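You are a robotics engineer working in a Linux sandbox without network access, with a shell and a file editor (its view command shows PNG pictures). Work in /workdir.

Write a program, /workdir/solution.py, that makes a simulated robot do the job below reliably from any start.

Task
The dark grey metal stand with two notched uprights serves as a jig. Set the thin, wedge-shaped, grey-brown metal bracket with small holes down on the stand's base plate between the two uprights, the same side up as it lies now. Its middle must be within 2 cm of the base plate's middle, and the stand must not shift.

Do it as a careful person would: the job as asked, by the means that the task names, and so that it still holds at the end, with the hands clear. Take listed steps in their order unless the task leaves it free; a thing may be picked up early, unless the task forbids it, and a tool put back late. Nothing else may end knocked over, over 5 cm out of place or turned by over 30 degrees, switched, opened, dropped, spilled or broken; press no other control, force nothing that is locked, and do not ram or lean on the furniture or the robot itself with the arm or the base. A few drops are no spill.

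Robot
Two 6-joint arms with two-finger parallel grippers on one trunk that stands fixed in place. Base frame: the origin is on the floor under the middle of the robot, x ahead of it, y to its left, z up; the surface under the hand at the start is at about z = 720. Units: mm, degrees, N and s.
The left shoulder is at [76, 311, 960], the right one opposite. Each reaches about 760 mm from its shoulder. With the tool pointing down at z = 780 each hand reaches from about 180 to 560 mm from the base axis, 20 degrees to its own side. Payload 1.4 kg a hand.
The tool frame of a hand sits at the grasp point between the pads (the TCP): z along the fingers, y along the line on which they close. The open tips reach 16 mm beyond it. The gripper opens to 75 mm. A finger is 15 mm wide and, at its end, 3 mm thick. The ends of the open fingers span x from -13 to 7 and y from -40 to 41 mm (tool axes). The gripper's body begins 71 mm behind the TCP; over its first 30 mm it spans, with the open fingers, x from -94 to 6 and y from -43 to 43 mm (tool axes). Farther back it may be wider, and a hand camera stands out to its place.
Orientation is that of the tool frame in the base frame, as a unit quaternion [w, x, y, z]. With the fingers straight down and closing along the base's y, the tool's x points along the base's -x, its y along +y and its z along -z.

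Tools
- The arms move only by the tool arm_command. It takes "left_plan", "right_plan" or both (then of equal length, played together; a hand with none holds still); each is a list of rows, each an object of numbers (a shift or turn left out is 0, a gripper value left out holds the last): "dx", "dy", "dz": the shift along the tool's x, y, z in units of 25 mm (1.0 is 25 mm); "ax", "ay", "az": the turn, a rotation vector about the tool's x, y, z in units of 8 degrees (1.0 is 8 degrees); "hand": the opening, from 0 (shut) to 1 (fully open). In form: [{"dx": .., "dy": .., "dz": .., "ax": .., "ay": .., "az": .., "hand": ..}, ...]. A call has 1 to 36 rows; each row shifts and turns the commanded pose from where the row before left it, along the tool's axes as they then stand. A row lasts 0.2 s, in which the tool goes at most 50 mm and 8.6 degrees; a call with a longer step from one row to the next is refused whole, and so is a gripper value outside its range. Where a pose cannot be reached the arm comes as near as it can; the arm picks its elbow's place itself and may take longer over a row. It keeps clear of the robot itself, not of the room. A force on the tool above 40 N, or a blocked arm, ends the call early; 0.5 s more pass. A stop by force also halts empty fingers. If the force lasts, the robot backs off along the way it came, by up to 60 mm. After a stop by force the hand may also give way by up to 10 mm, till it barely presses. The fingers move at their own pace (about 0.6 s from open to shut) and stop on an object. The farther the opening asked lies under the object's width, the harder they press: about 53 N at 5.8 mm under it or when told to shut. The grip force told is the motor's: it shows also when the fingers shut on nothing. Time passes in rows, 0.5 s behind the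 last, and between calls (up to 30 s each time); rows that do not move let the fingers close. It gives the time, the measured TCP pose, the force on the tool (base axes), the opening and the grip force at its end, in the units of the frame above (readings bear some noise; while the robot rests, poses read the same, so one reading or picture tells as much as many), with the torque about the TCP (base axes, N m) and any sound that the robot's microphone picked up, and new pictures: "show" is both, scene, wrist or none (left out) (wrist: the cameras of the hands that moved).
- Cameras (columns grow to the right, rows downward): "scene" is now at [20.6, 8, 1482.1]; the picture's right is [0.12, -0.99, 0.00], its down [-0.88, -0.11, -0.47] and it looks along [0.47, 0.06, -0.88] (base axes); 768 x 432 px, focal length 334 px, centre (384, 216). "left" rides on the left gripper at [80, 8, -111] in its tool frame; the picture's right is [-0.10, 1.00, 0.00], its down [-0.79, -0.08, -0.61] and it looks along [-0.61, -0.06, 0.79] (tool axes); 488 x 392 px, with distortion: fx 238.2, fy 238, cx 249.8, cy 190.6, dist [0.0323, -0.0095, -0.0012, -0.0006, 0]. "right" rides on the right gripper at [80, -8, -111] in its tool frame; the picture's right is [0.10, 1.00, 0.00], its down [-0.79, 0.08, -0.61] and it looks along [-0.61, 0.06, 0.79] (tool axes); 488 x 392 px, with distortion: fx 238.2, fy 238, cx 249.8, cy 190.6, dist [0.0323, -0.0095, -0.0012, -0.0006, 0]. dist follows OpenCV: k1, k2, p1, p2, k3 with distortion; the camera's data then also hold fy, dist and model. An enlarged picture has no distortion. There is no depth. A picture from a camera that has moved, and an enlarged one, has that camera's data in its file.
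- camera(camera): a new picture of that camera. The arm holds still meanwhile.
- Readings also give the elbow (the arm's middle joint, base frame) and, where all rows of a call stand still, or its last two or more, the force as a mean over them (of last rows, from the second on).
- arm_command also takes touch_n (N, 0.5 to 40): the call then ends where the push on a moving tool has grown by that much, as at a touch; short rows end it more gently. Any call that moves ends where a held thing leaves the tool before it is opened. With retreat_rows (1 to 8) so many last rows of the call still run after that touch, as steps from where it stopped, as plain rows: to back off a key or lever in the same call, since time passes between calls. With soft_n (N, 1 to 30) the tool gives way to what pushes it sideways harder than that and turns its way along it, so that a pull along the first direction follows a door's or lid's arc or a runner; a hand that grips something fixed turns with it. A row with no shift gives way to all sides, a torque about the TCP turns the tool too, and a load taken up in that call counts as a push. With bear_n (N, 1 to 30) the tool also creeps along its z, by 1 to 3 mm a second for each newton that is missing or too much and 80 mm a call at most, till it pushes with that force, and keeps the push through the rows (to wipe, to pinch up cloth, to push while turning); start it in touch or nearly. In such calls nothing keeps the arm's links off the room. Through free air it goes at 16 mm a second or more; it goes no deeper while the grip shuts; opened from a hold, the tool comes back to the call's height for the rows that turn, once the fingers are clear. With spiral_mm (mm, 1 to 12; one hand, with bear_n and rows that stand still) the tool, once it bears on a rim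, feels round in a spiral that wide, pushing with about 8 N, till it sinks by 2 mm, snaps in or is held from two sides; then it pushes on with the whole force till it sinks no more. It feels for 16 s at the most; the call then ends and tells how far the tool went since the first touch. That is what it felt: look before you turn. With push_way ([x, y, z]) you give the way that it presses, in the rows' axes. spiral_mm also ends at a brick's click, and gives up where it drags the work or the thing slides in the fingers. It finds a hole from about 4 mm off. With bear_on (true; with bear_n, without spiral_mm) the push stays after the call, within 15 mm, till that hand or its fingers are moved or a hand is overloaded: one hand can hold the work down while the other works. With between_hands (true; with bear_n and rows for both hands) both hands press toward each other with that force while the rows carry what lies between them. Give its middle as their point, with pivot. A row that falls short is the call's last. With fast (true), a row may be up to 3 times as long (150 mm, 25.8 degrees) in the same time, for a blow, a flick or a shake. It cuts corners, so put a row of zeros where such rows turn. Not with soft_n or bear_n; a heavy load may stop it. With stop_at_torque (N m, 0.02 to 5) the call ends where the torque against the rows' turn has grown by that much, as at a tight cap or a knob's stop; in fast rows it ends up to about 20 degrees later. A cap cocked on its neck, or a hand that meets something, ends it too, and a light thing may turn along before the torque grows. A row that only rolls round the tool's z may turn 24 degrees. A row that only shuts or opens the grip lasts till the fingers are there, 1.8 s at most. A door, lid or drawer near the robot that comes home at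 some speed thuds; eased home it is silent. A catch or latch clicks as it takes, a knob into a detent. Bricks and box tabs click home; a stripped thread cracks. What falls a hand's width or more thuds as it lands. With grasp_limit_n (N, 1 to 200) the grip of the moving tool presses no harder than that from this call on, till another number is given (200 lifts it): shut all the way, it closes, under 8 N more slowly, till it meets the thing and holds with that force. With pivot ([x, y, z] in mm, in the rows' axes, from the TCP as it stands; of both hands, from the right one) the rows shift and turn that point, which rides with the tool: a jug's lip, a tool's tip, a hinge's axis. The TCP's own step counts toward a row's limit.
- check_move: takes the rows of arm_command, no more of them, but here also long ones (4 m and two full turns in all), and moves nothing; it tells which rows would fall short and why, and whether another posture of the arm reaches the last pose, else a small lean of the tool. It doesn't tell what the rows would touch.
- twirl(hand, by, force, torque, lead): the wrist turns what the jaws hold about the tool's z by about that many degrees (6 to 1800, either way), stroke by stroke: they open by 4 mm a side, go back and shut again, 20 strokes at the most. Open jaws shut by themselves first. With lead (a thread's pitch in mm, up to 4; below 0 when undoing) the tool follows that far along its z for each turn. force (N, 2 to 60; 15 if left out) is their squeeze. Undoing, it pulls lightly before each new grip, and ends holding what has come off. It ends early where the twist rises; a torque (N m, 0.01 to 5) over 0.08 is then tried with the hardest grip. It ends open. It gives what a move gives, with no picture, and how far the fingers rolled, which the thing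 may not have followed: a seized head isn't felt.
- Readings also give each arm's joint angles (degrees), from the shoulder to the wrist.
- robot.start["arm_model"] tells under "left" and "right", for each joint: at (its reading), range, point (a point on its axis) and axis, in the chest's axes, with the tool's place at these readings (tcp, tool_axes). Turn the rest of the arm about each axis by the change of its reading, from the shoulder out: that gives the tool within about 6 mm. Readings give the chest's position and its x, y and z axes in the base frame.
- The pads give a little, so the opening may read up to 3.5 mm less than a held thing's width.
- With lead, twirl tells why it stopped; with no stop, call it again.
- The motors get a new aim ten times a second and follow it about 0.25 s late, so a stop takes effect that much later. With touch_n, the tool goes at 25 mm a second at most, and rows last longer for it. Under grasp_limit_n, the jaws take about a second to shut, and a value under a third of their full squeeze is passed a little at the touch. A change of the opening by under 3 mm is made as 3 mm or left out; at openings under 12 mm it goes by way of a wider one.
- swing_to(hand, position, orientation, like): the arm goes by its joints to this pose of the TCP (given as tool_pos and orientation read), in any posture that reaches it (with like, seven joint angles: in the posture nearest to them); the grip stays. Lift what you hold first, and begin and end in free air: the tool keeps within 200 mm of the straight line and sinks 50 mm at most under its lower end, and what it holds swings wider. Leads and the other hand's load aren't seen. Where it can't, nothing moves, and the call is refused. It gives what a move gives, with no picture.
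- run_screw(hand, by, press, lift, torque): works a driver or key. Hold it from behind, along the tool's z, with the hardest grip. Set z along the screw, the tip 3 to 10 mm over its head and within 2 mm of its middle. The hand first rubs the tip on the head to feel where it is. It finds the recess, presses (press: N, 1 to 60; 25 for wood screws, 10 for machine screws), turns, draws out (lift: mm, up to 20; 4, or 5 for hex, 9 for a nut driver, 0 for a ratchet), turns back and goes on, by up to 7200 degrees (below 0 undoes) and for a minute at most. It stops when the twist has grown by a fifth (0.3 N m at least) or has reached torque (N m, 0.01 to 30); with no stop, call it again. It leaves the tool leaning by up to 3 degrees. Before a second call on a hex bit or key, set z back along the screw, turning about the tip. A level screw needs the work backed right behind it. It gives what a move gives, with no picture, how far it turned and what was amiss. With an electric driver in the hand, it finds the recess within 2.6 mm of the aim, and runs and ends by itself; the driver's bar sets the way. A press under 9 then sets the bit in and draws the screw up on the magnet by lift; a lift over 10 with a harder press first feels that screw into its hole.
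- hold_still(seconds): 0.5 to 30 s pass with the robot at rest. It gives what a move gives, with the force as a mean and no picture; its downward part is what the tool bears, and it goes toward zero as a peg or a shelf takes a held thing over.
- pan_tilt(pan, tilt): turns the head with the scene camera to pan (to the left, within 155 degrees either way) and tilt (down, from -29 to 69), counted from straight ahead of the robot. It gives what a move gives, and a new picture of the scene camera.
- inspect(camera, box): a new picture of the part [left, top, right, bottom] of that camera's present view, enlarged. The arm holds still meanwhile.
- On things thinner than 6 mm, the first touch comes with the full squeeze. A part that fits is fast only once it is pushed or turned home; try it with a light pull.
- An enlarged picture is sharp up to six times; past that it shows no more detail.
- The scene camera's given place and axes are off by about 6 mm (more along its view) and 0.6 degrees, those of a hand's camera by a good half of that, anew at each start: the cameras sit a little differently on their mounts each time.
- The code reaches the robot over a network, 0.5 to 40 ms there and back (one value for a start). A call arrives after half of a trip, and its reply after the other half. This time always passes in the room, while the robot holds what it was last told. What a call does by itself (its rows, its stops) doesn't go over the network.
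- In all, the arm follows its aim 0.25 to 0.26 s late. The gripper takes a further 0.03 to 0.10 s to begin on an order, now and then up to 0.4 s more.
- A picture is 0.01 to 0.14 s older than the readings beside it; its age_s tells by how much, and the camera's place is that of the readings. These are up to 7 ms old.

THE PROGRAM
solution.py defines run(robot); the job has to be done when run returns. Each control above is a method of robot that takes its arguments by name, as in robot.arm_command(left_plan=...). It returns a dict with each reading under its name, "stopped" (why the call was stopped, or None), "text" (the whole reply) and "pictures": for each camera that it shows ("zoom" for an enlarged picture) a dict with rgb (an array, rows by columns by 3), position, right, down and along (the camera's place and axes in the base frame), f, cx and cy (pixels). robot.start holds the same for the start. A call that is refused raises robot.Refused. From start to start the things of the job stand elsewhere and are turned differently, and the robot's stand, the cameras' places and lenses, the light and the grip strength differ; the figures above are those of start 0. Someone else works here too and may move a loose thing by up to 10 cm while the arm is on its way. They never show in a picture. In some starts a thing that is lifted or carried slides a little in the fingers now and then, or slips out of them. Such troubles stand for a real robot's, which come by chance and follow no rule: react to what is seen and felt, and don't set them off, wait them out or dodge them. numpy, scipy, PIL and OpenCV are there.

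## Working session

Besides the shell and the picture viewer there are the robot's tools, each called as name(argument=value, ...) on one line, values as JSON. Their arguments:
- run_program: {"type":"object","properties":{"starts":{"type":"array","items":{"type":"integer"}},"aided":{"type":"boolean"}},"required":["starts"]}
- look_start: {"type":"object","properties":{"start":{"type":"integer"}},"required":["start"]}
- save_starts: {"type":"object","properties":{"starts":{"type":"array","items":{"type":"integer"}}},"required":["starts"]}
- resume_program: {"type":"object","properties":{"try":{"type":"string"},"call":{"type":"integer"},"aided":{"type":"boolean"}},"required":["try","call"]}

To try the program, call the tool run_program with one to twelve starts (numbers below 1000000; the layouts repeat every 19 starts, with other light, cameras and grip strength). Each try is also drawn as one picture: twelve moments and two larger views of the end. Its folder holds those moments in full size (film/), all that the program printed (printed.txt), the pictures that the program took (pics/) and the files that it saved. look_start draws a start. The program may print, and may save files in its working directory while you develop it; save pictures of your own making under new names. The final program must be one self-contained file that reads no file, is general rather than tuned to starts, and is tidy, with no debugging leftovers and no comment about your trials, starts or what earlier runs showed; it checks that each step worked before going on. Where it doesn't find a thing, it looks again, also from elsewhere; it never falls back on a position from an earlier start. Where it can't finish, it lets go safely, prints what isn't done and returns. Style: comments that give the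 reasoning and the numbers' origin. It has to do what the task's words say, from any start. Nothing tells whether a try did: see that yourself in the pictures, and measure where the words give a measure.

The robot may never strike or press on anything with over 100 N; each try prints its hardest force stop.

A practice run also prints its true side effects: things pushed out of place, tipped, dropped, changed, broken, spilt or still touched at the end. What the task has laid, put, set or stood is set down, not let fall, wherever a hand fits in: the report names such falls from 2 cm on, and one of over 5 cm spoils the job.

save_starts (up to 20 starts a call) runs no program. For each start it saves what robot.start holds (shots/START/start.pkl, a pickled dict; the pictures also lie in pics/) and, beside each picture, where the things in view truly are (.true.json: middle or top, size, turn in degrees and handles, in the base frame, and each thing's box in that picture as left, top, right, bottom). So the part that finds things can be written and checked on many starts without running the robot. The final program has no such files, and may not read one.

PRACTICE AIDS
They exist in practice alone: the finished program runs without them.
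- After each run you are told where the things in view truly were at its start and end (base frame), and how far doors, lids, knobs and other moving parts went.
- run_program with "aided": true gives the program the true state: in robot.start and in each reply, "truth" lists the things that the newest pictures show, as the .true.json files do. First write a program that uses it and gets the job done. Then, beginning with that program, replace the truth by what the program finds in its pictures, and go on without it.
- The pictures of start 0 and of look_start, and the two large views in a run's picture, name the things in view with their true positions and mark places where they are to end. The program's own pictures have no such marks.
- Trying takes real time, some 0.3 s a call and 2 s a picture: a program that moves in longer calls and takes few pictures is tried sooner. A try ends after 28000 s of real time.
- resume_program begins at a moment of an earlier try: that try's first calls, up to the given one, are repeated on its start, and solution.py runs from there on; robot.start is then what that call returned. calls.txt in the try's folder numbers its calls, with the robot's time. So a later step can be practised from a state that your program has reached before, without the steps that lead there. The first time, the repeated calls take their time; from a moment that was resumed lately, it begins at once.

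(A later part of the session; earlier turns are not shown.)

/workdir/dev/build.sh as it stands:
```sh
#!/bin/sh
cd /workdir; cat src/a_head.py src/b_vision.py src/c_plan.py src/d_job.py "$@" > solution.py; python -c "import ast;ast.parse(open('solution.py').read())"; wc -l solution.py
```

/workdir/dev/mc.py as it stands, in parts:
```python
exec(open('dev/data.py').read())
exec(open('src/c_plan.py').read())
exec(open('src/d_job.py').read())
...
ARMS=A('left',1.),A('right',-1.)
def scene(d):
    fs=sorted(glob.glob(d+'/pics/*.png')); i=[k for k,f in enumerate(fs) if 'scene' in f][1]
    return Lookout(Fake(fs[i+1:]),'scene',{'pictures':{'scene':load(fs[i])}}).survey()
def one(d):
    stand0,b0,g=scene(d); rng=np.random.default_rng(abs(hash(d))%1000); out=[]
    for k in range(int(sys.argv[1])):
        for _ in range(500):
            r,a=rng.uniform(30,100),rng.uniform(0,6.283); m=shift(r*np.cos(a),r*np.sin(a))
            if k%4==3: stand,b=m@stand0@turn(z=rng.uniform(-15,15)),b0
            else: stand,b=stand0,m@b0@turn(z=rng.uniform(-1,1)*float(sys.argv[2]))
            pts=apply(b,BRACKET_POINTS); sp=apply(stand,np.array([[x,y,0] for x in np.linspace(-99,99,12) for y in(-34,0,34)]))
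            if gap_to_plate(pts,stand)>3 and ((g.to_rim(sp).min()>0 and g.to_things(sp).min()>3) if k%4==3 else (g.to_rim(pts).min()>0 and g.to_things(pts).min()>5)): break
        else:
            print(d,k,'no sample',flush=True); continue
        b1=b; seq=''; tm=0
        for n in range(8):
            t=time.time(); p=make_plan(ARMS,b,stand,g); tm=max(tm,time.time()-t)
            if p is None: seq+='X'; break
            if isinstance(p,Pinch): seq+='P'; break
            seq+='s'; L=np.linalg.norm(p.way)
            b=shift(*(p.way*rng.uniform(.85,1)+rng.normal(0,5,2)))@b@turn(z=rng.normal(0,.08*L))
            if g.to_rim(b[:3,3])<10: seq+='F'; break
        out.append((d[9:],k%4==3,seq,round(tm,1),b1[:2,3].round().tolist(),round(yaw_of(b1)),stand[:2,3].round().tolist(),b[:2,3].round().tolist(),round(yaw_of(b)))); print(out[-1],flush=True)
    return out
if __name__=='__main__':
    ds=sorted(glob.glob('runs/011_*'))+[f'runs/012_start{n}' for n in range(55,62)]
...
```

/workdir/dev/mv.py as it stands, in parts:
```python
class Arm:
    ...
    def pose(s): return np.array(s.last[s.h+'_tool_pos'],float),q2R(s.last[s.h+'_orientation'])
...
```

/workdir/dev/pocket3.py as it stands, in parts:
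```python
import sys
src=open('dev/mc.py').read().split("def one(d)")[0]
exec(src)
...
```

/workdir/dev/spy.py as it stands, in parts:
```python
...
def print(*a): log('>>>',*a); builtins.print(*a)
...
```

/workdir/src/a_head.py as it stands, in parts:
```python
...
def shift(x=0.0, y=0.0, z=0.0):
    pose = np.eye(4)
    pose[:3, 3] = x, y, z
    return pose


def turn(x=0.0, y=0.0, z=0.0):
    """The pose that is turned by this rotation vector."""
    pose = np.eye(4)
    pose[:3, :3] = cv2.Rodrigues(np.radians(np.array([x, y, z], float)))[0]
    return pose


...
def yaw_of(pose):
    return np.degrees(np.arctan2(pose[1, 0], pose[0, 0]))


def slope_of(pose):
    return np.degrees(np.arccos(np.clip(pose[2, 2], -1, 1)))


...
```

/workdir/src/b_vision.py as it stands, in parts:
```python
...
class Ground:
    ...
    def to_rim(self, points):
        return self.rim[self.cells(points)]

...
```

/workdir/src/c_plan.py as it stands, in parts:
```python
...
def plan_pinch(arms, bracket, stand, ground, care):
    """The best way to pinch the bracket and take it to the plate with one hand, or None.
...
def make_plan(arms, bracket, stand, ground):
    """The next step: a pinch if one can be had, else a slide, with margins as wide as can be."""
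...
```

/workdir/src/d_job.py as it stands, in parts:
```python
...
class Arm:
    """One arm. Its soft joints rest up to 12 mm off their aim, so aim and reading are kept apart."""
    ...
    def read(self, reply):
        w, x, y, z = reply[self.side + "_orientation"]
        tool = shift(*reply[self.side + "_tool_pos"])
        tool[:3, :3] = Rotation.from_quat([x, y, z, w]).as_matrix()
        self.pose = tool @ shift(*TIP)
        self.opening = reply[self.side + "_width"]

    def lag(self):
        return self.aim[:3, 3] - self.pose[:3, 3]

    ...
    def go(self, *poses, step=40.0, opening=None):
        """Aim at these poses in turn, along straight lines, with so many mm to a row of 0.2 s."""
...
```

```bash
cd /workdir; cat > dev/l15.py <<'E'
import sys
src=open('dev/mc.py').read().split("def one(d)")[0]
src=src.replace("src/c_plan.py",sys.argv[1])
exec(src)
def desc(p): return p.arm.side[0],round(slope_of(p.grip@turn(y=180))),round(yaw_of(p.grip))
def one(a):
    d,k=a
    stand,b,g=scene(d); seq=[]; tm=0; rng=np.random.default_rng(k)
    for n in range(10):
        t=time.time(); p=make_plan(ARMS,b,stand,g); tm=max(tm,time.time()-t)
        if p is None: seq.append('X'); break
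        if isinstance(p,Pinch):
            c=next(c for c in (1.5,1,.75,.5,.4,.3,.2) if plan_pinch(ARMS,b,stand,g,c))
            seq.append(('P',desc(p),len(p.route),'care',c,'rim',int(g.to_rim(b[:3,3])))); break
        seq.append((desc(p),p.way.tolist())); L=np.linalg.norm(p.way)
        b=shift(*p.way)@b if k==0 else shift(*(p.way*rng.uniform(.93,1.02)+rng.normal(0,3,2)))@b@turn(z=rng.normal(0,2))
    return d[5:],k,round(tm,1),seq
if __name__=='__main__':
    ds=[d for d in sorted(glob.glob('runs/01[1-9]_*')+glob.glob('runs/02*')) if int(d.split('start')[1])%19==15 and os.path.exists(d+'/pics')]
    seen=set(); ds=[d for d in ds if not (d[9:] in seen or seen.add(d[9:]))]
    for r in mp.Pool().map(one,[(d,k) for d in ds for k in range(int(sys.argv[2]))],1): print(*r)
E
sed -i '1a import os' dev/l15.py; nproc; time python dev/l15.py src/c_plan.py 1;  python dev/miss2.py 011 012 013 014 015 016 017 018 019 020 021 022 023 024 026 | grep "roll 0 " | grep way| cut -c1-150
```

```text
2
011_start53 0 2.6 [(('l', 35, -64), [-60, -40]), ('P', ('r', 35, -18), 4, 'care', 0.75, 'rim', 51)]
012_start400003 0 2.4 [(('l', 35, -64), [-60, -40]), ('P', ('r', 35, -18), 4, 'care', 0.75, 'rim', 51)]
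023_start141166 0 3.1 [(('l', 35, 27), [20, -140]), (('r', 35, -111), [-20, -60]), ('P', ('r', 35, -18), 3, 'care', 1, 'rim', 188)]
024_start515162 0 3.3 [(('l', 35, 27), [20, -140]), (('r', 35, -110), [-20, -60]), ('P', ('r', 35, -18), 3, 'care', 1, 'rim', 200)]
024_start867764 0 6.6 [(('l', 35, -63), [-60, -60]), ('P', ('r', 35, -18), 4, 'care', 0.3, 'rim', 67)]
025_start230124 0 6.0 [(('l', 35, -64), [-60, -40]), ('P', ('r', 35, -18), 4, 'care', 0.5, 'rim', 51)]
025_start562814 0 2.5 [(('l', 35, -64), [-60, -40]), ('P', ('r', 35, -18), 4, 'care', 0.75, 'rim', 53)]
025_start563498 0 3.1 [(('l', 35, 27), [20, -140]), (('r', 35, -110), [-20, -60]), ('P', ('r', 35, -18), 3, 'care', 1, 'rim', 202)]
025_start592606 0 2.8 [(('l', 35, -63), [-60, -40]), ('P', ('r', 35, -18), 4, 'care', 0.75, 'rim', 51)]
025_start731591 0 3.1 [(('l', 35, 26), [20, -140]), (('r', 35, -111), [-20, -60]), ('P', ('r', 35, -18), 3, 'care', 1, 'rim', 192)]
025_start972948 0 6.9 [(('l', 35, -64), [-60, -40]), ('P', ('r', 35, -18), 4, 'care', 0.5, 'rim', 51)]
019_start46       r roll 0 tilt 15 17 lean 28 1.68 [ 2.2  2.6 -0.5] way [ 20. -40.] err [-13.8  19.4] turn -10.0
019_start46       r roll 0 tilt 15 20 lean 12 1.66 [ 5.2  1.4 -4.2] way [ 20. -40.] err [-1.9 21.6] turn -14.0
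019_start54       r roll 0 tilt 15 17 lean 8 1.80 [-5.1 -1.6  1.8] way [-40.  40.] err [7.4 0.9] turn 5.0
019_start61       l roll 0 tilt 15 16 lean -127 1.60 [-0.5 -4.   2.3] way [-40. -20.] err [ 9.1 -0.1] turn 1.0
020_start54       r roll 0 tilt 15 17 lean 4 1.77 [-2.3  0.4  0.7] way [-40.  40.] err [ 3. -1.] turn -2.0
011_start47       l roll 0 tilt 25 26 lean -56 1.71 [ 1.5 -2.  -0. ] way [-40.   0.] err [-2.5  6.1] turn 1.0
012_start59       l roll 0 tilt 25 26 lean -47 1.73 [-0.1 -2.  -0.8] way [-80. -60.] err [-3.4 -0.5] turn -1.0
015_start2001     l roll 0 tilt 25 27 lean -51 1.77 [ 4.6 -3.5 -1.4] way [  0. -40.] err [4.5 0.8] turn 0.0
015_start60       l roll 0 tilt 25 26 lean -48 1.72 [ 2.7 -1.5 -4. ] way [-40. -80.] err [5.8 0.9] turn -1.0
016_start46       r roll 0 tilt 25 27 lean 83 1.60 [0.  2.8 0.6] way [-20. -40.] err [-4.8  0.9] turn -2.0
016_start61       l roll 0 tilt 25 27 lean 28 1.68 [5.  2.4 3.6] way [-40.   0.] err [-0.9  5.4] turn 0.0
018_start42       l roll 0 tilt 25 26 lean 28 1.68 [ 2.4  2.6 -1.6] way [-40.   0.] err [-2.   2.4] turn 0.0
018_start46       r roll 0 tilt 25 26 lean 84 1.61 [-0.3  3.   0.8] way [-20. -40.] err [-6.8  0.7] turn -9.0
018_start61       l roll 0 tilt 25 27 lean 33 1.66 [4.3 3.9 3.2] way [-40.   0.] err [-5.1  2.1] turn 0.0
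018_start65       r roll 0 tilt 25 26 lean 82 1.54 [-0.   5.  -1.5] way [  0. -40.] err [-4.7 -3.2] turn -4.0
019_start61       r roll 0 tilt 25 27 lean 37 1.51 [3.1 1.1 4.2] way [ 20. -40.] err [-7.1 31.9] turn -26.0
011_start49       l roll 0 tilt 35 37 lean -49 1.51 [ 2.7 -2.2 -0.6] way [  0. -60.] err [4.8 4.5] turn 1.0
011_start49       l roll 0 tilt 35 38 lean -55 1.70 [ 2.3 -3.9 -0.2] way [-40. -20.] err [-1.3  2. ] turn -1.0
011_start53       l roll 0 tilt 35 38 lean -47 1.66 [ 3.  -3.3  0.2] way [-60. -40.] err [-3.   4.1] turn 0.0
012_start400003   l roll 0 tilt 35 37 lean -48 1.69 [ 4.  -3.7  2. ] way [-60. -40.] err [0.7 1. ] turn 0.0
012_start56       l roll 0 tilt 35 37 lean -50 1.71 [ 1.2 -1.1  0.4] way [-120. -120.] err [-7.8 -2.7] turn 0.0
012_start57       l roll 0 tilt 35 36 lean -39 1.72 [ 6.2 -0.6  0.7] way [-120. -120.] err [-6.3 -5.1] turn 1.0
012_start60       l roll 0 tilt 35 37 lean -46 1.69 [ 4.2 -1.2 -3. ] way [ -40. -100.] err [4.7 1.3] turn 0.0
013_start56       l roll 0 tilt 35 38 lean -50 1.71 [ 1.9 -1.3  0.5] way [-120. -120.] err [-5.  -4.1] turn -1.0
014_start56       l roll 0 tilt 35 38 lean -51 1.73 [ 2.1 -2.5  0.4] way [-100. -100.] err [-6.9 -2.6] turn -1.0
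014_start60       l roll 0 tilt 35 37 lean -44 1.70 [ 2.7 -2.2 -3.2] way [ -40. -100.] err [ 4.7 11.2] turn -1.0
015_start53       l roll 0 tilt 35 38 lean -48 1.66 [ 2.6 -3.6  0.3] way [-60. -40.] err [-3.5 16. ] turn -1.0
015_start56       l roll 0 tilt 35 37 lean -50 1.71 [ 0.3 -0.5  0.1] way [-120. -120.] err [-8.1 -1.2] turn 3.0
016_start49       l roll 0 tilt 35 37 lean -50 1.71 [ 2.5 -4.2 -0.1] way [  0. -60.] err [4.8 1.7] turn -1.0
016_start49       l roll 0 tilt 35 38 lean -54 1.71 [ 1.9 -2.1 -0.7] way [-40. -20.] err [0.  0.8] turn 0.0
016_start54       l roll 0 tilt 35 37 lean -58 1.64 [-0.6 -1.9 -1.9] way [-40.  20.] err [5.5 0.2] turn 0.0
016_start60       l roll 0 tilt 35 37 lean -46 1.69 [ 4.  -2.8 -3. ] way [ -40. -100.] err [4.8 0.7] turn 1.0
019_start54       l roll 0 tilt 35 37 lean -57 1.72 [ 2.6 -3.5  4.3] way [-40.  20.] err [ 7.  -2.2] turn 0.0
020_start61       l roll 0 tilt 35 36 lean -91 1.37 [-2.1 -5.7 -5.2] way [100. 120.] err [-64.9 -54.5] turn -61.0
023_start141166   l roll 0 tilt 35 36 lean -44 1.74 [ 3.3 -3.2  3.6] way [-80. -20.] err [-1.4 -0.8] turn -1.0
023_start307229   l roll 0 tilt 35 36 lean -50 1.66 [ 3.  -3.9 -3. ] way [-120. -120.] err [-3.9 -0.6] turn -2.0
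023_start584267   r roll 0 tilt 35 38 lean -35 1.59 [ 5.  -2.1  0.8] way [-60.  40.] err [ 0.2 -3.4] turn 0.0
023_start808291   l roll 0 tilt 35 39 lean -47 1.73 [ 2.9 -5.8  2. ] way [-120.  -60.] err [-4.9  4.2] turn 0.0
024_start474297   l roll 0 tilt 35 38 lean -38 1.73 [ 3.9 -3.2  1.9] way [-120. -120.] err [-9.5 -3.5] turn 0.0
024_start677264   l roll 0 tilt 35 37 lean -53 1.69 [ 4.6 -3.4 -1.7] way [-40.   0.] err [-1.5  3.3] turn 0.0
024_start714854   r roll 0 tilt 35 38 lean -36 1.59 [ 5.4 -1.9  2.6] way [-60.  40.] err [-2.8 -5.6] turn 0.0
026_start230124   r roll 0 tilt 35 35 lean -7 1.61 [ 6.8 -2.9  0.1] way [-20. -40.] err [-3.4  2.2] turn -1.0
022_start318251   l roll 0 tilt 45 48 lean -43 1.50 [ 3.9 -7.7  0.8] way [ -60. -180.] err [ 71.2 147. ] turn 10.0
023_start318251   l roll 0 tilt 45 48 lean -47 1.40 [  2.6 -10.5  -0.1] way [ -40. -180.] err [ 42.2 111.5] turn 18.0
real	0m43.857s
user	1m21.126s
sys	0m0.460s
```

```bash
cd /workdir; sed -n 1,32p runs/024_start76020/calls.txt | cut -c1-140; awk '/^SURVEY/{n++} n==1' runs/024_start76020/log.txt | cut -c1-150; for r in 024_start318251 024_start633301 013_start58 012_start777777 013_start777777; do echo $r; awk '/^SURVEY/{n++} n==1' runs/$r/log.txt | grep -B7 -A5 "offset" | grep -E "lag|left|offset" | cut -c1-150; done
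```

```text
1 1.1 s arm_command
2 2.9 s arm_command
3 4.1 s pan_tilt
4 4.2 s inspect
5 4.5 s inspect
6 4.8 s inspect
7 8.0 s arm_command
8 9.1 s arm_command
9 9.1 s camera
10 10.3 s arm_command
11 13.1 s arm_command
12 14.1 s pan_tilt
13 14.1 s inspect
14 14.4 s inspect
15 14.7 s inspect
16 17.8 s arm_command
17 19.0 s arm_command
18 19.0 s camera
19 19.1 s inspect
20 20.4 s arm_command
21 21.4 s arm_command
22 21.4 s camera
23 22.7 s arm_command
24 23.4 s arm_command
25 23.5 s camera
26 27.2 s arm_command
27 27.9 s arm_command
28 30.3 s arm_command
29 33.4 s arm_command
30 34.4 s pan_tilt
31 34.5 s inspect
32 34.8 s inspect
SURVEY scene [635.6 117.1 720. ] -134 [ 342.8 -143.9] -134 rel [-391.3   26.8] 
PLAN ('Slide', ('left', 25, 28), array([ -40, -140]))
  8.0 left 11 [594.0, 146.6, 874.8] [2.6, -0.3, 0.7] 0.0 
       lag [ 2.6 -2.8 -4.3] h 140
  9.1 left 3 [608.9, 140.9, 831.0] [-5.7, 1.8, 0.9] 0.0 
       lag [ 5.  -2.3 -5.5] h 97
    see 2 bracket 1 match 1.79 [657.8 114.  724.5] -136 vs guess [-13.3  18.    4.5] [ 0.9  0.4 -1.1]
>>> Looking again: the bracket lies 21 mm from where it was thought to be.
  10.3 left 3 [602.5, 143.6, 862.7] [6.6, -0.1, -1.6] 0.0 
       lag [ 3.3 -1.8  6.9] h 128
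  13.1 left 11 [265.6, 340.3, 986.0] [3.8, 0.8, 2.4] 0.0 
       lag [-0.6 -0.2  0. ] h 250
    see 3 plate 1 match 1.69 [ 342.4 -144.4  722.2] -134 vs guess [-0.   0.6  2.2] [ 0.  -0.1  1.6]
    see 4 bracket 1 match 1.83 [635.8 117.4 720. ] -134 vs guess [-2.2  0.2 -0. ] [-0.  -0.   1.5]
024_start318251
       lag [ 5.2  6.  -3.6] h 12
  12.6 left 3 [663.6, 130.0, 740.6] [-5.4, 1.0, 2.9] 0.0 
       lag [  0.2   8.  -10.1] h 8
  13.3 left 1 [665.8, 130.5, 740.3] [1.6, 0.4, 2.0] 0.0 
       lag [ -5.8   9.  -16. ] h 8
    offset [ 8.2 -9.6 -1.6] miss [ 0.5 -8.1 -2. ]
  17.7 left 19 [603.8, -48.1, 741.2] [-5.6, 3.8, 2.1] 0.0 
       lag [ -3.8   7.8 -17. ] h 9
  18.4 left 1 [605.3, -49.4, 741.3] [-5.4, 3.5, 2.3] 0.0 
       lag [ -3.2   7.8 -17.1] h 9
  20.8 left 9 [567.0, -42.7, 862.3] [7.0, -4.6, -1.9] 0.0 
024_start633301
  12.1 left 3 [601.6, 108.0, 739.8] [-6.0, 1.8, 3.6] 0.0 
       lag [ 3.   1.1 -6.3] h 7
  12.8 left 1 [603.5, 108.3, 736.6] [-2.0, -0.1, 2.6] 0.0 
       lag [-0.8  2.3 -9.2] h 4
  13.5 left 1 [604.3, 107.8, 736.1] [0.8, -0.4, 2.3] 0.0 
       lag [ -5.    4.  -14.8] h 3
    offset [ 7.1 -9.5  0.6] miss [ 2.4 -4.1  3.2]
  17.5 left 17 [604.6, -50.2, 736.9] [-7.7, 4.7, 3.2] 0.0 
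       lag [ -5.3   2.2 -15.7] h 4
  18.2 left 1 [604.1, -52.5, 737.0] [-6.2, 5.0, 2.4] 0.0 
       lag [ -5.1   2.7 -15.8] h 4
  20.5 left 9 [567.1, -39.6, 865.0] [9.7, -5.4, -1.8] 0.0 
013_start58
  11.5 left 3 [655.3, 127.0, 773.2] [-3.6, 1.0, 1.6] 0.0 
  12.4 left 2 [656.3, 127.8, 751.3] [-5.0, 1.2, 2.3] 0.0 
  13.7 left 3 [658.5, 129.6, 741.2] [-6.8, 1.2, 1.9] 0.0 
  14.4 left 1 [661.1, 129.1, 741.0] [0.3, -0.2, 1.7] 0.0 
    offset [-6.1  6.8  3.7] miss [ 0.5 -4.5  3.5]
  18.9 left 19 [600.4, -48.2, 741.4] [-10.1, 7.1, 5.0] 0.0 
  19.6 left 1 [602.6, -52.2, 741.3] [-8.3, 6.4, 3.4] 0.0 
  22.0 left 9 [569.0, -41.4, 864.6] [4.5, -1.3, -0.8] 0.0 
  25.1 left 13 [264.8, 336.2, 985.8] [3.3, -0.7, 1.5] 0.0 
012_start777777
013_start777777
```

```bash
cd /workdir; cat > dev/exp_slide.py <<'E'

np.set_printoptions(precision=1,suppress=True,linewidth=200)
def run(robot):
    side,way,deeper,parts=EXP
    arm=Arm(robot,side,1.0 if side=='left' else -1.0)
    def tell():
        rep=robot.camera(camera=side)
        t=[t for t in rep['truth'] if t['name'].startswith('bent')]
        print(arm.pose[:3,3],'lag',arm.lag(),rep[side+'_contact_force'],t and (t[0]['centre'],t[0]['yaw']))
    tell()
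    if deeper: arm.go(shift(z=-deeper)@arm.aim,step=10.0); tell()
    for _ in range(parts):
        arm.go(shift(*np.array(way)/parts)@arm.aim,step=10.0); tell()
E
mk() { (cat src/a_head.py src/b_vision.py src/c_plan.py src/d_job.py dev/exp_slide.py; echo "EXP=$1") > solution.py; }; mk "('left',(-40,-140),0,4)"; awk '/^SURVEY/{n++} n==2' runs/024_start76020/log.txt | cut -c1-150
```

```text
SURVEY scene [635.8 117.4 720. ] -134 [ 342.9 -143.7] -134 rel [-391.4   26.7] 
PLAN ('Slide', ('left', 35, 28), array([ -40, -140]))
  17.8 left 11 [608.4, 146.3, 875.1] [-8.5, 2.1, 0.7] 0.0 
       lag [ 7.2 -3.2 -2.2] h 142
  19.0 left 3 [627.9, 141.6, 830.0] [-7.1, 2.0, 1.1] 0.0 
       lag [ 4.9 -3.7 -2.1] h 97
    see 5 bracket 1 match 1.79 [656.5 114.9 726. ] -136 vs guess [0.8 0.4 2.3] [ 0.8  0.  -1.3]
    bared 0.0
  20.4 left 4 [651.6, 133.6, 773.3] [-9.6, 1.8, 2.3] 0.0 
       lag [ 3.2 -1.9 -3.7] h 40
  21.4 left 2 [653.6, 133.0, 753.5] [-5.8, 1.2, 1.5] 0.0 
       lag [ 4.5 -3.2 -3.5] h 20
    see 6 bracket 1 match 1.76 [654.5 116.6 727.6] -136 vs guess [ 0.8 -1.   2. ] [ 0.4 -0.6 -0.3]
  22.7 left 3 [654.7, 131.1, 741.5] [-6.4, 1.9, 2.7] 0.0 
       lag [ 3.6 -2.3 -3.5] h 8
  23.4 left 1 [656.9, 131.2, 740.6] [-7.2, 0.4, 2.8] 0.0 
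       lag [ 0.7 -1.7 -8.7] h 8
    see 7 bracket 1 match 1.72 [654.6 117.5 727.7] -136 vs guess [-0.6 -0.6  0.1] [ 0.1 -0.3 -0. ]
    offset [20.2 -1.1  5.6] miss [ 0.6 -2.4  2.8]
  27.2 left 15 [619.8, -10.4, 741.5] [-2.2, 2.1, 1.9] 0.0 
       lag [-2.4  0.2 -9.9] h 9
  27.9 left 1 [620.6, -10.7, 741.6] [5.0, -3.3, 0.3] 0.0 
       lag [ -6.4   2.4 -10.1] h 9
  30.3 left 9 [584.5, 4.0, 860.2] [8.4, -3.0, -1.0] 0.0 
       lag [ 0.5 -1.9  7.7] h 127
  33.4 left 13 [264.2, 338.0, 985.6] [0.3, -2.1, -0.5] 0.0 
       lag [0.8 2.  0.4] h 250
    see 8 plate 1 match 1.71 [ 342.4 -144.4  722.3] -134 vs guess [-0.   0.6  2.3] [ 0.  -0.   1.6]
    see 9 bracket 1 match 1.82 [621.9  13.2 720. ] -131 vs guess [-0.8 -0.8 -0. ] [-0.  -0.  -2.9]
```

resume_program(try="024_start76020", call=25, aided=true)

```text
start 76020: the program crashed; ended at 24 s after 1 calls; force stops 0; side effects: shield plate is still touched; picture: runs/027_start76020/film.png
truly, at the start (base frame, mm): bent shield plate middle [657.0, 114.0, 722.0], turned -135.0 degrees; soldering iron rest middle [361.0, -144.0, 753.0], turned -45.0 degrees; solder sucker plunger middle [482.0, -331.0, 730.0], slid to -0.0 (shut 0.0, open 36.0); blue solder sucker middle [560.0, -253.0, 730.0], turned -135.0 degrees; red meter probe middle [422.0, -413.0, 727.0], turned -135.0 degrees; black meter probe middle [450.0, -441.0, 727.0], turned -135.0 degrees; small flux brush middle [655.0, -132.0, 724.0], turned -133.0 degrees
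truly, at the end (base frame, mm): bent shield plate middle [657.0, 114.0, 722.0], turned -135.0 degrees; soldering iron rest middle [361.0, -144.0, 753.0], turned -45.0 degrees; steel parts dish middle [810.0, -46.0, 741.0], turned -135.0 degrees; small flux brush middle [655.0, -132.0, 724.0], turned -133.0 degrees; black remote control middle [921.0, 104.0, 729.0], turned -53.0 degrees; flux tin lid middle [693.0, -170.0, 739.0], turned -135.0 degrees; tin of flux paste middle [693.0, -170.0, 730.0], turned -135.0 degrees; red meter probe middle [422.0, -413.0, 727.0], turned -135.0 degrees; red strip switch middle [955.0, -3.0, 751.0], turned to -12.0 degrees (shut -12.0, open 12.0); black meter probe middle [450.0, -441.0, 727.0], turned -135.0 degrees; solder sucker plunger middle [482.0, -331.0, 730.0], slid to -0.0 (shut 0.0, open 36.0); black iron plug middle [989.0, 22.0, 743.0], turned -135.0 degrees; red test lead middle [473.0, -507.0, 725.0]; cut-off white plug middle [1026.0, 169.0, 727.0], turned -163.0 degrees; blue solder sucker middle [560.0, -253.0, 730.0], turned -135.0 degrees; black test lead middle [509.0, -524.0, 724.0]
truly, parts that move: solder sucker plunger slides from 0 (shut) to 36 (open) mm: -0 at the start, -0 to -0 on the way, -0 at the end; multimeter dial turns from 0 (shut) to 180 (open) degrees: 0 at the start, 0 to 0 on the way, 0 at the end; red strip switch turns from -12 (shut) to 12 (open) degrees: -12 at the start, -12 to -12 on the way, -12 at the end
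Traceback (most recent call last):
  File "solution.py", line 965, in run
    tell()
    ~~~~^^
  File "solution.py", line 964, in tell
    print(arm.pose[:3,3],'lag',arm.lag(),rep[side+'_contact_force'],t and (t[0]['centre'],t[0]['yaw']))
                                         ~~~^^^^^^^^^^^^^^^^^^^^^^^
KeyError: 'left_contact_force'
```

```bash
cd /workdir; sed -i "s/rep\[side+'_contact_force'\],//" dev/exp_slide.py; cat > dev/mk.sh <<'E'
#!/bin/bash
cd /workdir; (cat src/a_head.py src/b_vision.py src/c_plan.py src/d_job.py dev/exp_slide.py; echo "EXP=$1") > solution.py
E
chmod +x dev/mk.sh; dev/mk.sh "('left',(-40,-140),0,4)"
```

```text
(no output)
```

resume_program(try="024_start76020", call=25, aided=true)

```text
start 76020: the program ran to its end; ended at 29 s after 9 calls; force stops 0; side effects: none; picture: runs/028_start76020/film.png
truly, at the start (base frame, mm): bent shield plate middle [657.0, 114.0, 722.0], turned -135.0 degrees; soldering iron rest middle [361.0, -144.0, 753.0], turned -45.0 degrees; solder sucker plunger middle [482.0, -331.0, 730.0], slid to -0.0 (shut 0.0, open 36.0); blue solder sucker middle [560.0, -253.0, 730.0], turned -135.0 degrees; red meter probe middle [422.0, -413.0, 727.0], turned -135.0 degrees; black meter probe middle [450.0, -441.0, 727.0], turned -135.0 degrees; small flux brush middle [655.0, -132.0, 724.0], turned -133.0 degrees
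truly, at the end (base frame, mm): bent shield plate middle [636.0, 4.0, 722.0], turned -132.0 degrees; soldering iron rest middle [361.0, -144.0, 753.0], turned -45.0 degrees; small flux brush middle [655.0, -132.0, 724.0], turned -133.0 degrees; flux tin lid middle [693.0, -170.0, 739.0], turned -135.0 degrees; tin of flux paste middle [693.0, -170.0, 730.0], turned -135.0 degrees; steel parts dish middle [810.0, -46.0, 741.0], turned -135.0 degrees; blue solder sucker middle [560.0, -253.0, 730.0], turned -135.0 degrees; block battery middle [644.0, -276.0, 744.0], turned -125.0 degrees; red meter probe middle [422.0, -413.0, 727.0], turned -135.0 degrees; black remote control middle [921.0, 104.0, 729.0], turned -53.0 degrees; reel of solder wire middle [741.0, -300.0, 737.0], turned -135.0 degrees; black meter probe middle [450.0, -441.0, 727.0], turned -135.0 degrees; solder sucker plunger middle [482.0, -331.0, 730.0], slid to -0.0 (shut 0.0, open 36.0); red strip switch middle [955.0, -3.0, 751.0], turned to -12.0 degrees (shut -12.0, open 12.0); black iron plug middle [989.0, 22.0, 743.0], turned -135.0 degrees; red test lead middle [473.0, -507.0, 725.0]
truly, parts that move: solder sucker plunger slides from 0 (shut) to 36 (open) mm: -0 at the start, -0 to -0 on the way, -0 at the end; red strip switch turns from -12 (shut) to 12 (open) degrees: -12 at the start, -12 to -12 on the way, -12 at the end
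[664.2 123.6 727.6] lag [0. 0. 0.] ([657.0, 114.0, 722.0], -135.0)
[660.4  89.8 728.2] lag [-6.1 -1.2 -0.6] ([658.0, 102.0, 722.0], -135.0)
[651.   54.8 728.5] lag [-6.8 -1.2 -0.9] ([649.0, 67.0, 722.0], -134.0)
[635.8  16.8 728.9] lag [-1.6  1.8 -1.3] ([635.0, 30.0, 722.0], -135.0)
[624.  -17.4 728.6] lag [ 0.3  1.  -1. ] ([636.0, 4.0, 722.0], -132.0)
```

```bash
cd /workdir; dev/mk.sh "('left',(-40,-140),12,4)"
```

```text
(no output)
```

resume_program(try="024_start76020", call=25, aided=true)

```text
start 76020: the program ran to its end; ended at 30 s after 11 calls; force stops 0; side effects: shield plate is still touched; picture: runs/029_start76020/film.png
truly, at the start (base frame, mm): bent shield plate middle [657.0, 114.0, 722.0], turned -135.0 degrees; soldering iron rest middle [361.0, -144.0, 753.0], turned -45.0 degrees; solder sucker plunger middle [482.0, -331.0, 730.0], slid to -0.0 (shut 0.0, open 36.0); blue solder sucker middle [560.0, -253.0, 730.0], turned -135.0 degrees; red meter probe middle [422.0, -413.0, 727.0], turned -135.0 degrees; black meter probe middle [450.0, -441.0, 727.0], turned -135.0 degrees; small flux brush middle [655.0, -132.0, 724.0], turned -133.0 degrees
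truly, at the end (base frame, mm): bent shield plate middle [629.0, -24.0, 722.0], turned -136.0 degrees; soldering iron rest middle [361.0, -144.0, 753.0], turned -45.0 degrees; small flux brush middle [655.0, -132.0, 724.0], turned -133.0 degrees; flux tin lid middle [693.0, -170.0, 739.0], turned -135.0 degrees; tin of flux paste middle [693.0, -170.0, 730.0], turned -135.0 degrees; steel parts dish middle [810.0, -46.0, 741.0], turned -135.0 degrees; blue solder sucker middle [560.0, -253.0, 730.0], turned -135.0 degrees; block battery middle [644.0, -276.0, 744.0], turned -125.0 degrees; red meter probe middle [422.0, -413.0, 727.0], turned -135.0 degrees; black remote control middle [921.0, 104.0, 729.0], turned -53.0 degrees; reel of solder wire middle [741.0, -300.0, 737.0], turned -135.0 degrees; red strip switch middle [955.0, -3.0, 751.0], turned to -12.0 degrees (shut -12.0, open 12.0); black meter probe middle [450.0, -441.0, 727.0], turned -135.0 degrees; solder sucker plunger middle [482.0, -331.0, 730.0], slid to -0.0 (shut 0.0, open 36.0); black iron plug middle [989.0, 22.0, 743.0], turned -135.0 degrees; red test lead middle [473.0, -507.0, 725.0]
truly, parts that move: solder sucker plunger slides from 0 (shut) to 36 (open) mm: -0 at the start, -0 to -0 on the way, -0 at the end; red strip switch turns from -12 (shut) to 12 (open) degrees: -12 at the start, -12 to -12 on the way, -12 at the end
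[664.2 123.6 727.6] lag [0. 0. 0.] ([657.0, 114.0, 722.0], -135.0)
[671.8 120.5 727.1] lag [ -7.6   3.1 -11.5] ([665.0, 111.0, 722.0], -137.0)
[668.5  89.7 727.7] lag [-14.3  -1.1 -12.1] ([662.0, 82.0, 722.0], -136.0)
[658.5  52.3 728.1] lag [-14.2   1.3 -12.5] ([652.0, 45.0, 722.0], -135.0)
[645.3  17.2 728.2] lag [-11.    1.4 -12.6] ([639.0, 11.0, 722.0], -136.0)
[634.7 -18.3 728.1] lag [-10.4   1.9 -12.5] ([629.0, -24.0, 722.0], -136.0)
```

```bash
cd /workdir; grep -nE " 6[0-4]\.[0-9] s" runs/026_start230124/calls.txt; dev/mk.sh "('right',(-20,-40),12,2)"
```

```text
48:48 60.6 s arm_command
49:49 60.6 s camera
50:50 61.9 s arm_command
51:51 62.6 s arm_command
52:52 62.6 s camera
53:53 64.2 s arm_command
54:54 64.9 s arm_command
```

resume_program(try="026_start230124", call=52, aided=true)

```text
start 230124: the program ran to its end; ended at 66 s after 7 calls; force stops 0; side effects: shield plate is still touched; picture: runs/030_start230124/film.png
truly, at the start (base frame, mm): bent shield plate middle [628.0, 93.0, 722.0], turned -135.0 degrees; soldering iron rest middle [501.0, -98.0, 753.0], turned -45.0 degrees; solder sucker release button middle [589.0, -295.0, 743.0], slid to -0.0 (shut 0.0, open 3.0); red meter probe middle [493.0, -413.0, 727.0], turned -135.0 degrees; blue solder sucker middle [630.0, -253.0, 730.0], turned -135.0 degrees; black meter probe middle [521.0, -441.0, 727.0], turned -135.0 degrees; block battery middle [714.0, -276.0, 744.0], turned -125.0 degrees; red test lead middle [544.0, -507.0, 725.0]; small flux brush middle [726.0, -132.0, 724.0], turned -133.0 degrees; multimeter dial middle [713.0, -402.0, 757.0], turned to 0.0 degrees (shut 0.0, open 180.0); flux tin lid middle [764.0, -170.0, 739.0], turned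 -135.0 degrees; black test lead middle [580.0, -525.0, 724.0]; tin of flux paste middle [764.0, -170.0, 730.0], turned -135.0 degrees
truly, at the end (base frame, mm): bent shield plate middle [702.0, -29.0, 722.0], turned -108.0 degrees; soldering iron rest middle [498.0, -100.0, 753.0], turned -45.0 degrees; small flux brush middle [726.0, -132.0, 724.0], turned -133.0 degrees; tin of flux paste middle [764.0, -170.0, 730.0], turned -135.0 degrees; steel parts dish middle [880.0, -46.0, 741.0], turned -135.0 degrees; blue solder sucker middle [630.0, -253.0, 730.0], turned -135.0 degrees; block battery middle [714.0, -276.0, 744.0], turned -125.0 degrees; solder sucker release button middle [589.0, -295.0, 743.0], slid to -0.0 (shut 0.0, open 3.0); reel of solder wire middle [811.0, -300.0, 737.0], turned -135.0 degrees; black remote control middle [992.0, 104.0, 729.0], turned -53.0 degrees; red strip switch middle [1025.0, -3.0, 751.0], turned to -12.0 degrees (shut -12.0, open 12.0); multimeter dial middle [713.0, -402.0, 757.0], turned to 0.0 degrees (shut 0.0, open 180.0); teal multimeter middle [721.0, -410.0, 741.0], turned -135.0 degrees; black iron plug middle [1059.0, 22.0, 743.0], turned -135.0 degrees; brass wool tip cleaner middle [923.0, -350.0, 740.0], turned -135.0 degrees; red meter probe middle [493.0, -413.0, 727.0], turned -135.0 degrees
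truly, parts that move: solder sucker release button slides from 0 (shut) to 3 (open) mm: -0 at the start, -0 to -0 on the way, -0 at the end; multimeter dial turns from 0 (shut) to 180 (open) degrees: 0 at the start, 0 to 0 on the way, 0 at the end; red strip switch turns from -12 (shut) to 12 (open) degrees: -12 at the start, -12 to -12 on the way, -12 at the end
[711.4  -7.8 739.9] lag [0. 0. 0.] ([703.0, -26.0, 722.0], -108.0)
[713.8  -6.8 738.7] lag [ -2.4  -1.  -10.8] ([703.0, -26.0, 722.0], -108.0)
[706.4 -22.5 739. ] lag [ -5.   -5.3 -11.1] ([703.0, -28.0, 722.0], -108.0)
[694.8 -39.6 738.4] lag [ -3.4  -8.2 -10.5] ([702.0, -29.0, 722.0], -108.0)
```

```bash
cd /workdir; dev/build.sh; diff old/c_plan_run024.py src/c_plan.py; diff old/d_job_run024.py src/d_job.py; ls runs | tail -8
```

```text
955 solution.py
10a11,14
> UPRIGHT_POINTS = np.array([[x, y, z] for x in (UPRIGHT_X, -UPRIGHT_X) for y in np.linspace(-0.5, 0.5, 7) * UPRIGHT_WIDTH
>                            for z in UPRIGHT_HEIGHT - np.array([0.0, 12.0, 24.0])])
> # The gripper's body as specified, and as much again behind that for its motor.
> BODY_BOX = np.array([[-94.0, -43.0, -131.0], [6.0, 43.0, -71.0]]) - TIP
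46a51,55
> def gap_to_box(points, box):
>     """For each set of points, the least distance to the box with this lowest and highest corner."""
>     return np.linalg.norm(points - np.clip(points, *box), axis=-1).min(axis=-1)
> 
> 
48,51c57
<     """For each set of points, the least distance to the uprights."""
<     local = apply(inverse(stand), points)
<     return np.min([np.linalg.norm(local - np.clip(local, *upright_box(end)), axis=-1).min(axis=-1)
<                    for end in (1, -1)], axis=0)
---
>     return np.min([gap_to_box(apply(inverse(stand), points), upright_box(end)) for end in (1, -1)], axis=0)
71c77
<     points = np.vstack([finger_points(opening, 1), finger_points(opening, -1), BODY_POINTS])
---
>     fingers = np.vstack([finger_points(opening, 1), finger_points(opening, -1)])
73c79,80
<                    gap_to_uprights(apply(hands, points), stand),
---
>                    gap_to_uprights(apply(hands, fingers), stand),
>                    gap_to_box(apply(inverse(hands) @ stand, UPRIGHT_POINTS), BODY_BOX) - UPRIGHT_THICKNESS / 2,
163,164c170,171
<     # Rolled by 90 degrees, the camera allows a steeper tilt; beyond 45 the gripper's body would touch first.
<     leans = [(tilt, roll) for tilt in range(5, 46, 10) for roll in (0, 90, -90) if roll or tilt <= 35]
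---
>     # Tilted by more than 35 degrees, the fingertips slip on the bracket.
>     leans = list(itertools.product(range(5, 36, 10), (0, 90, -90)))
025_start972948
026_start230124
026_start697206
026_start972948
027_start76020
028_start76020
029_start76020
030_start230124
```

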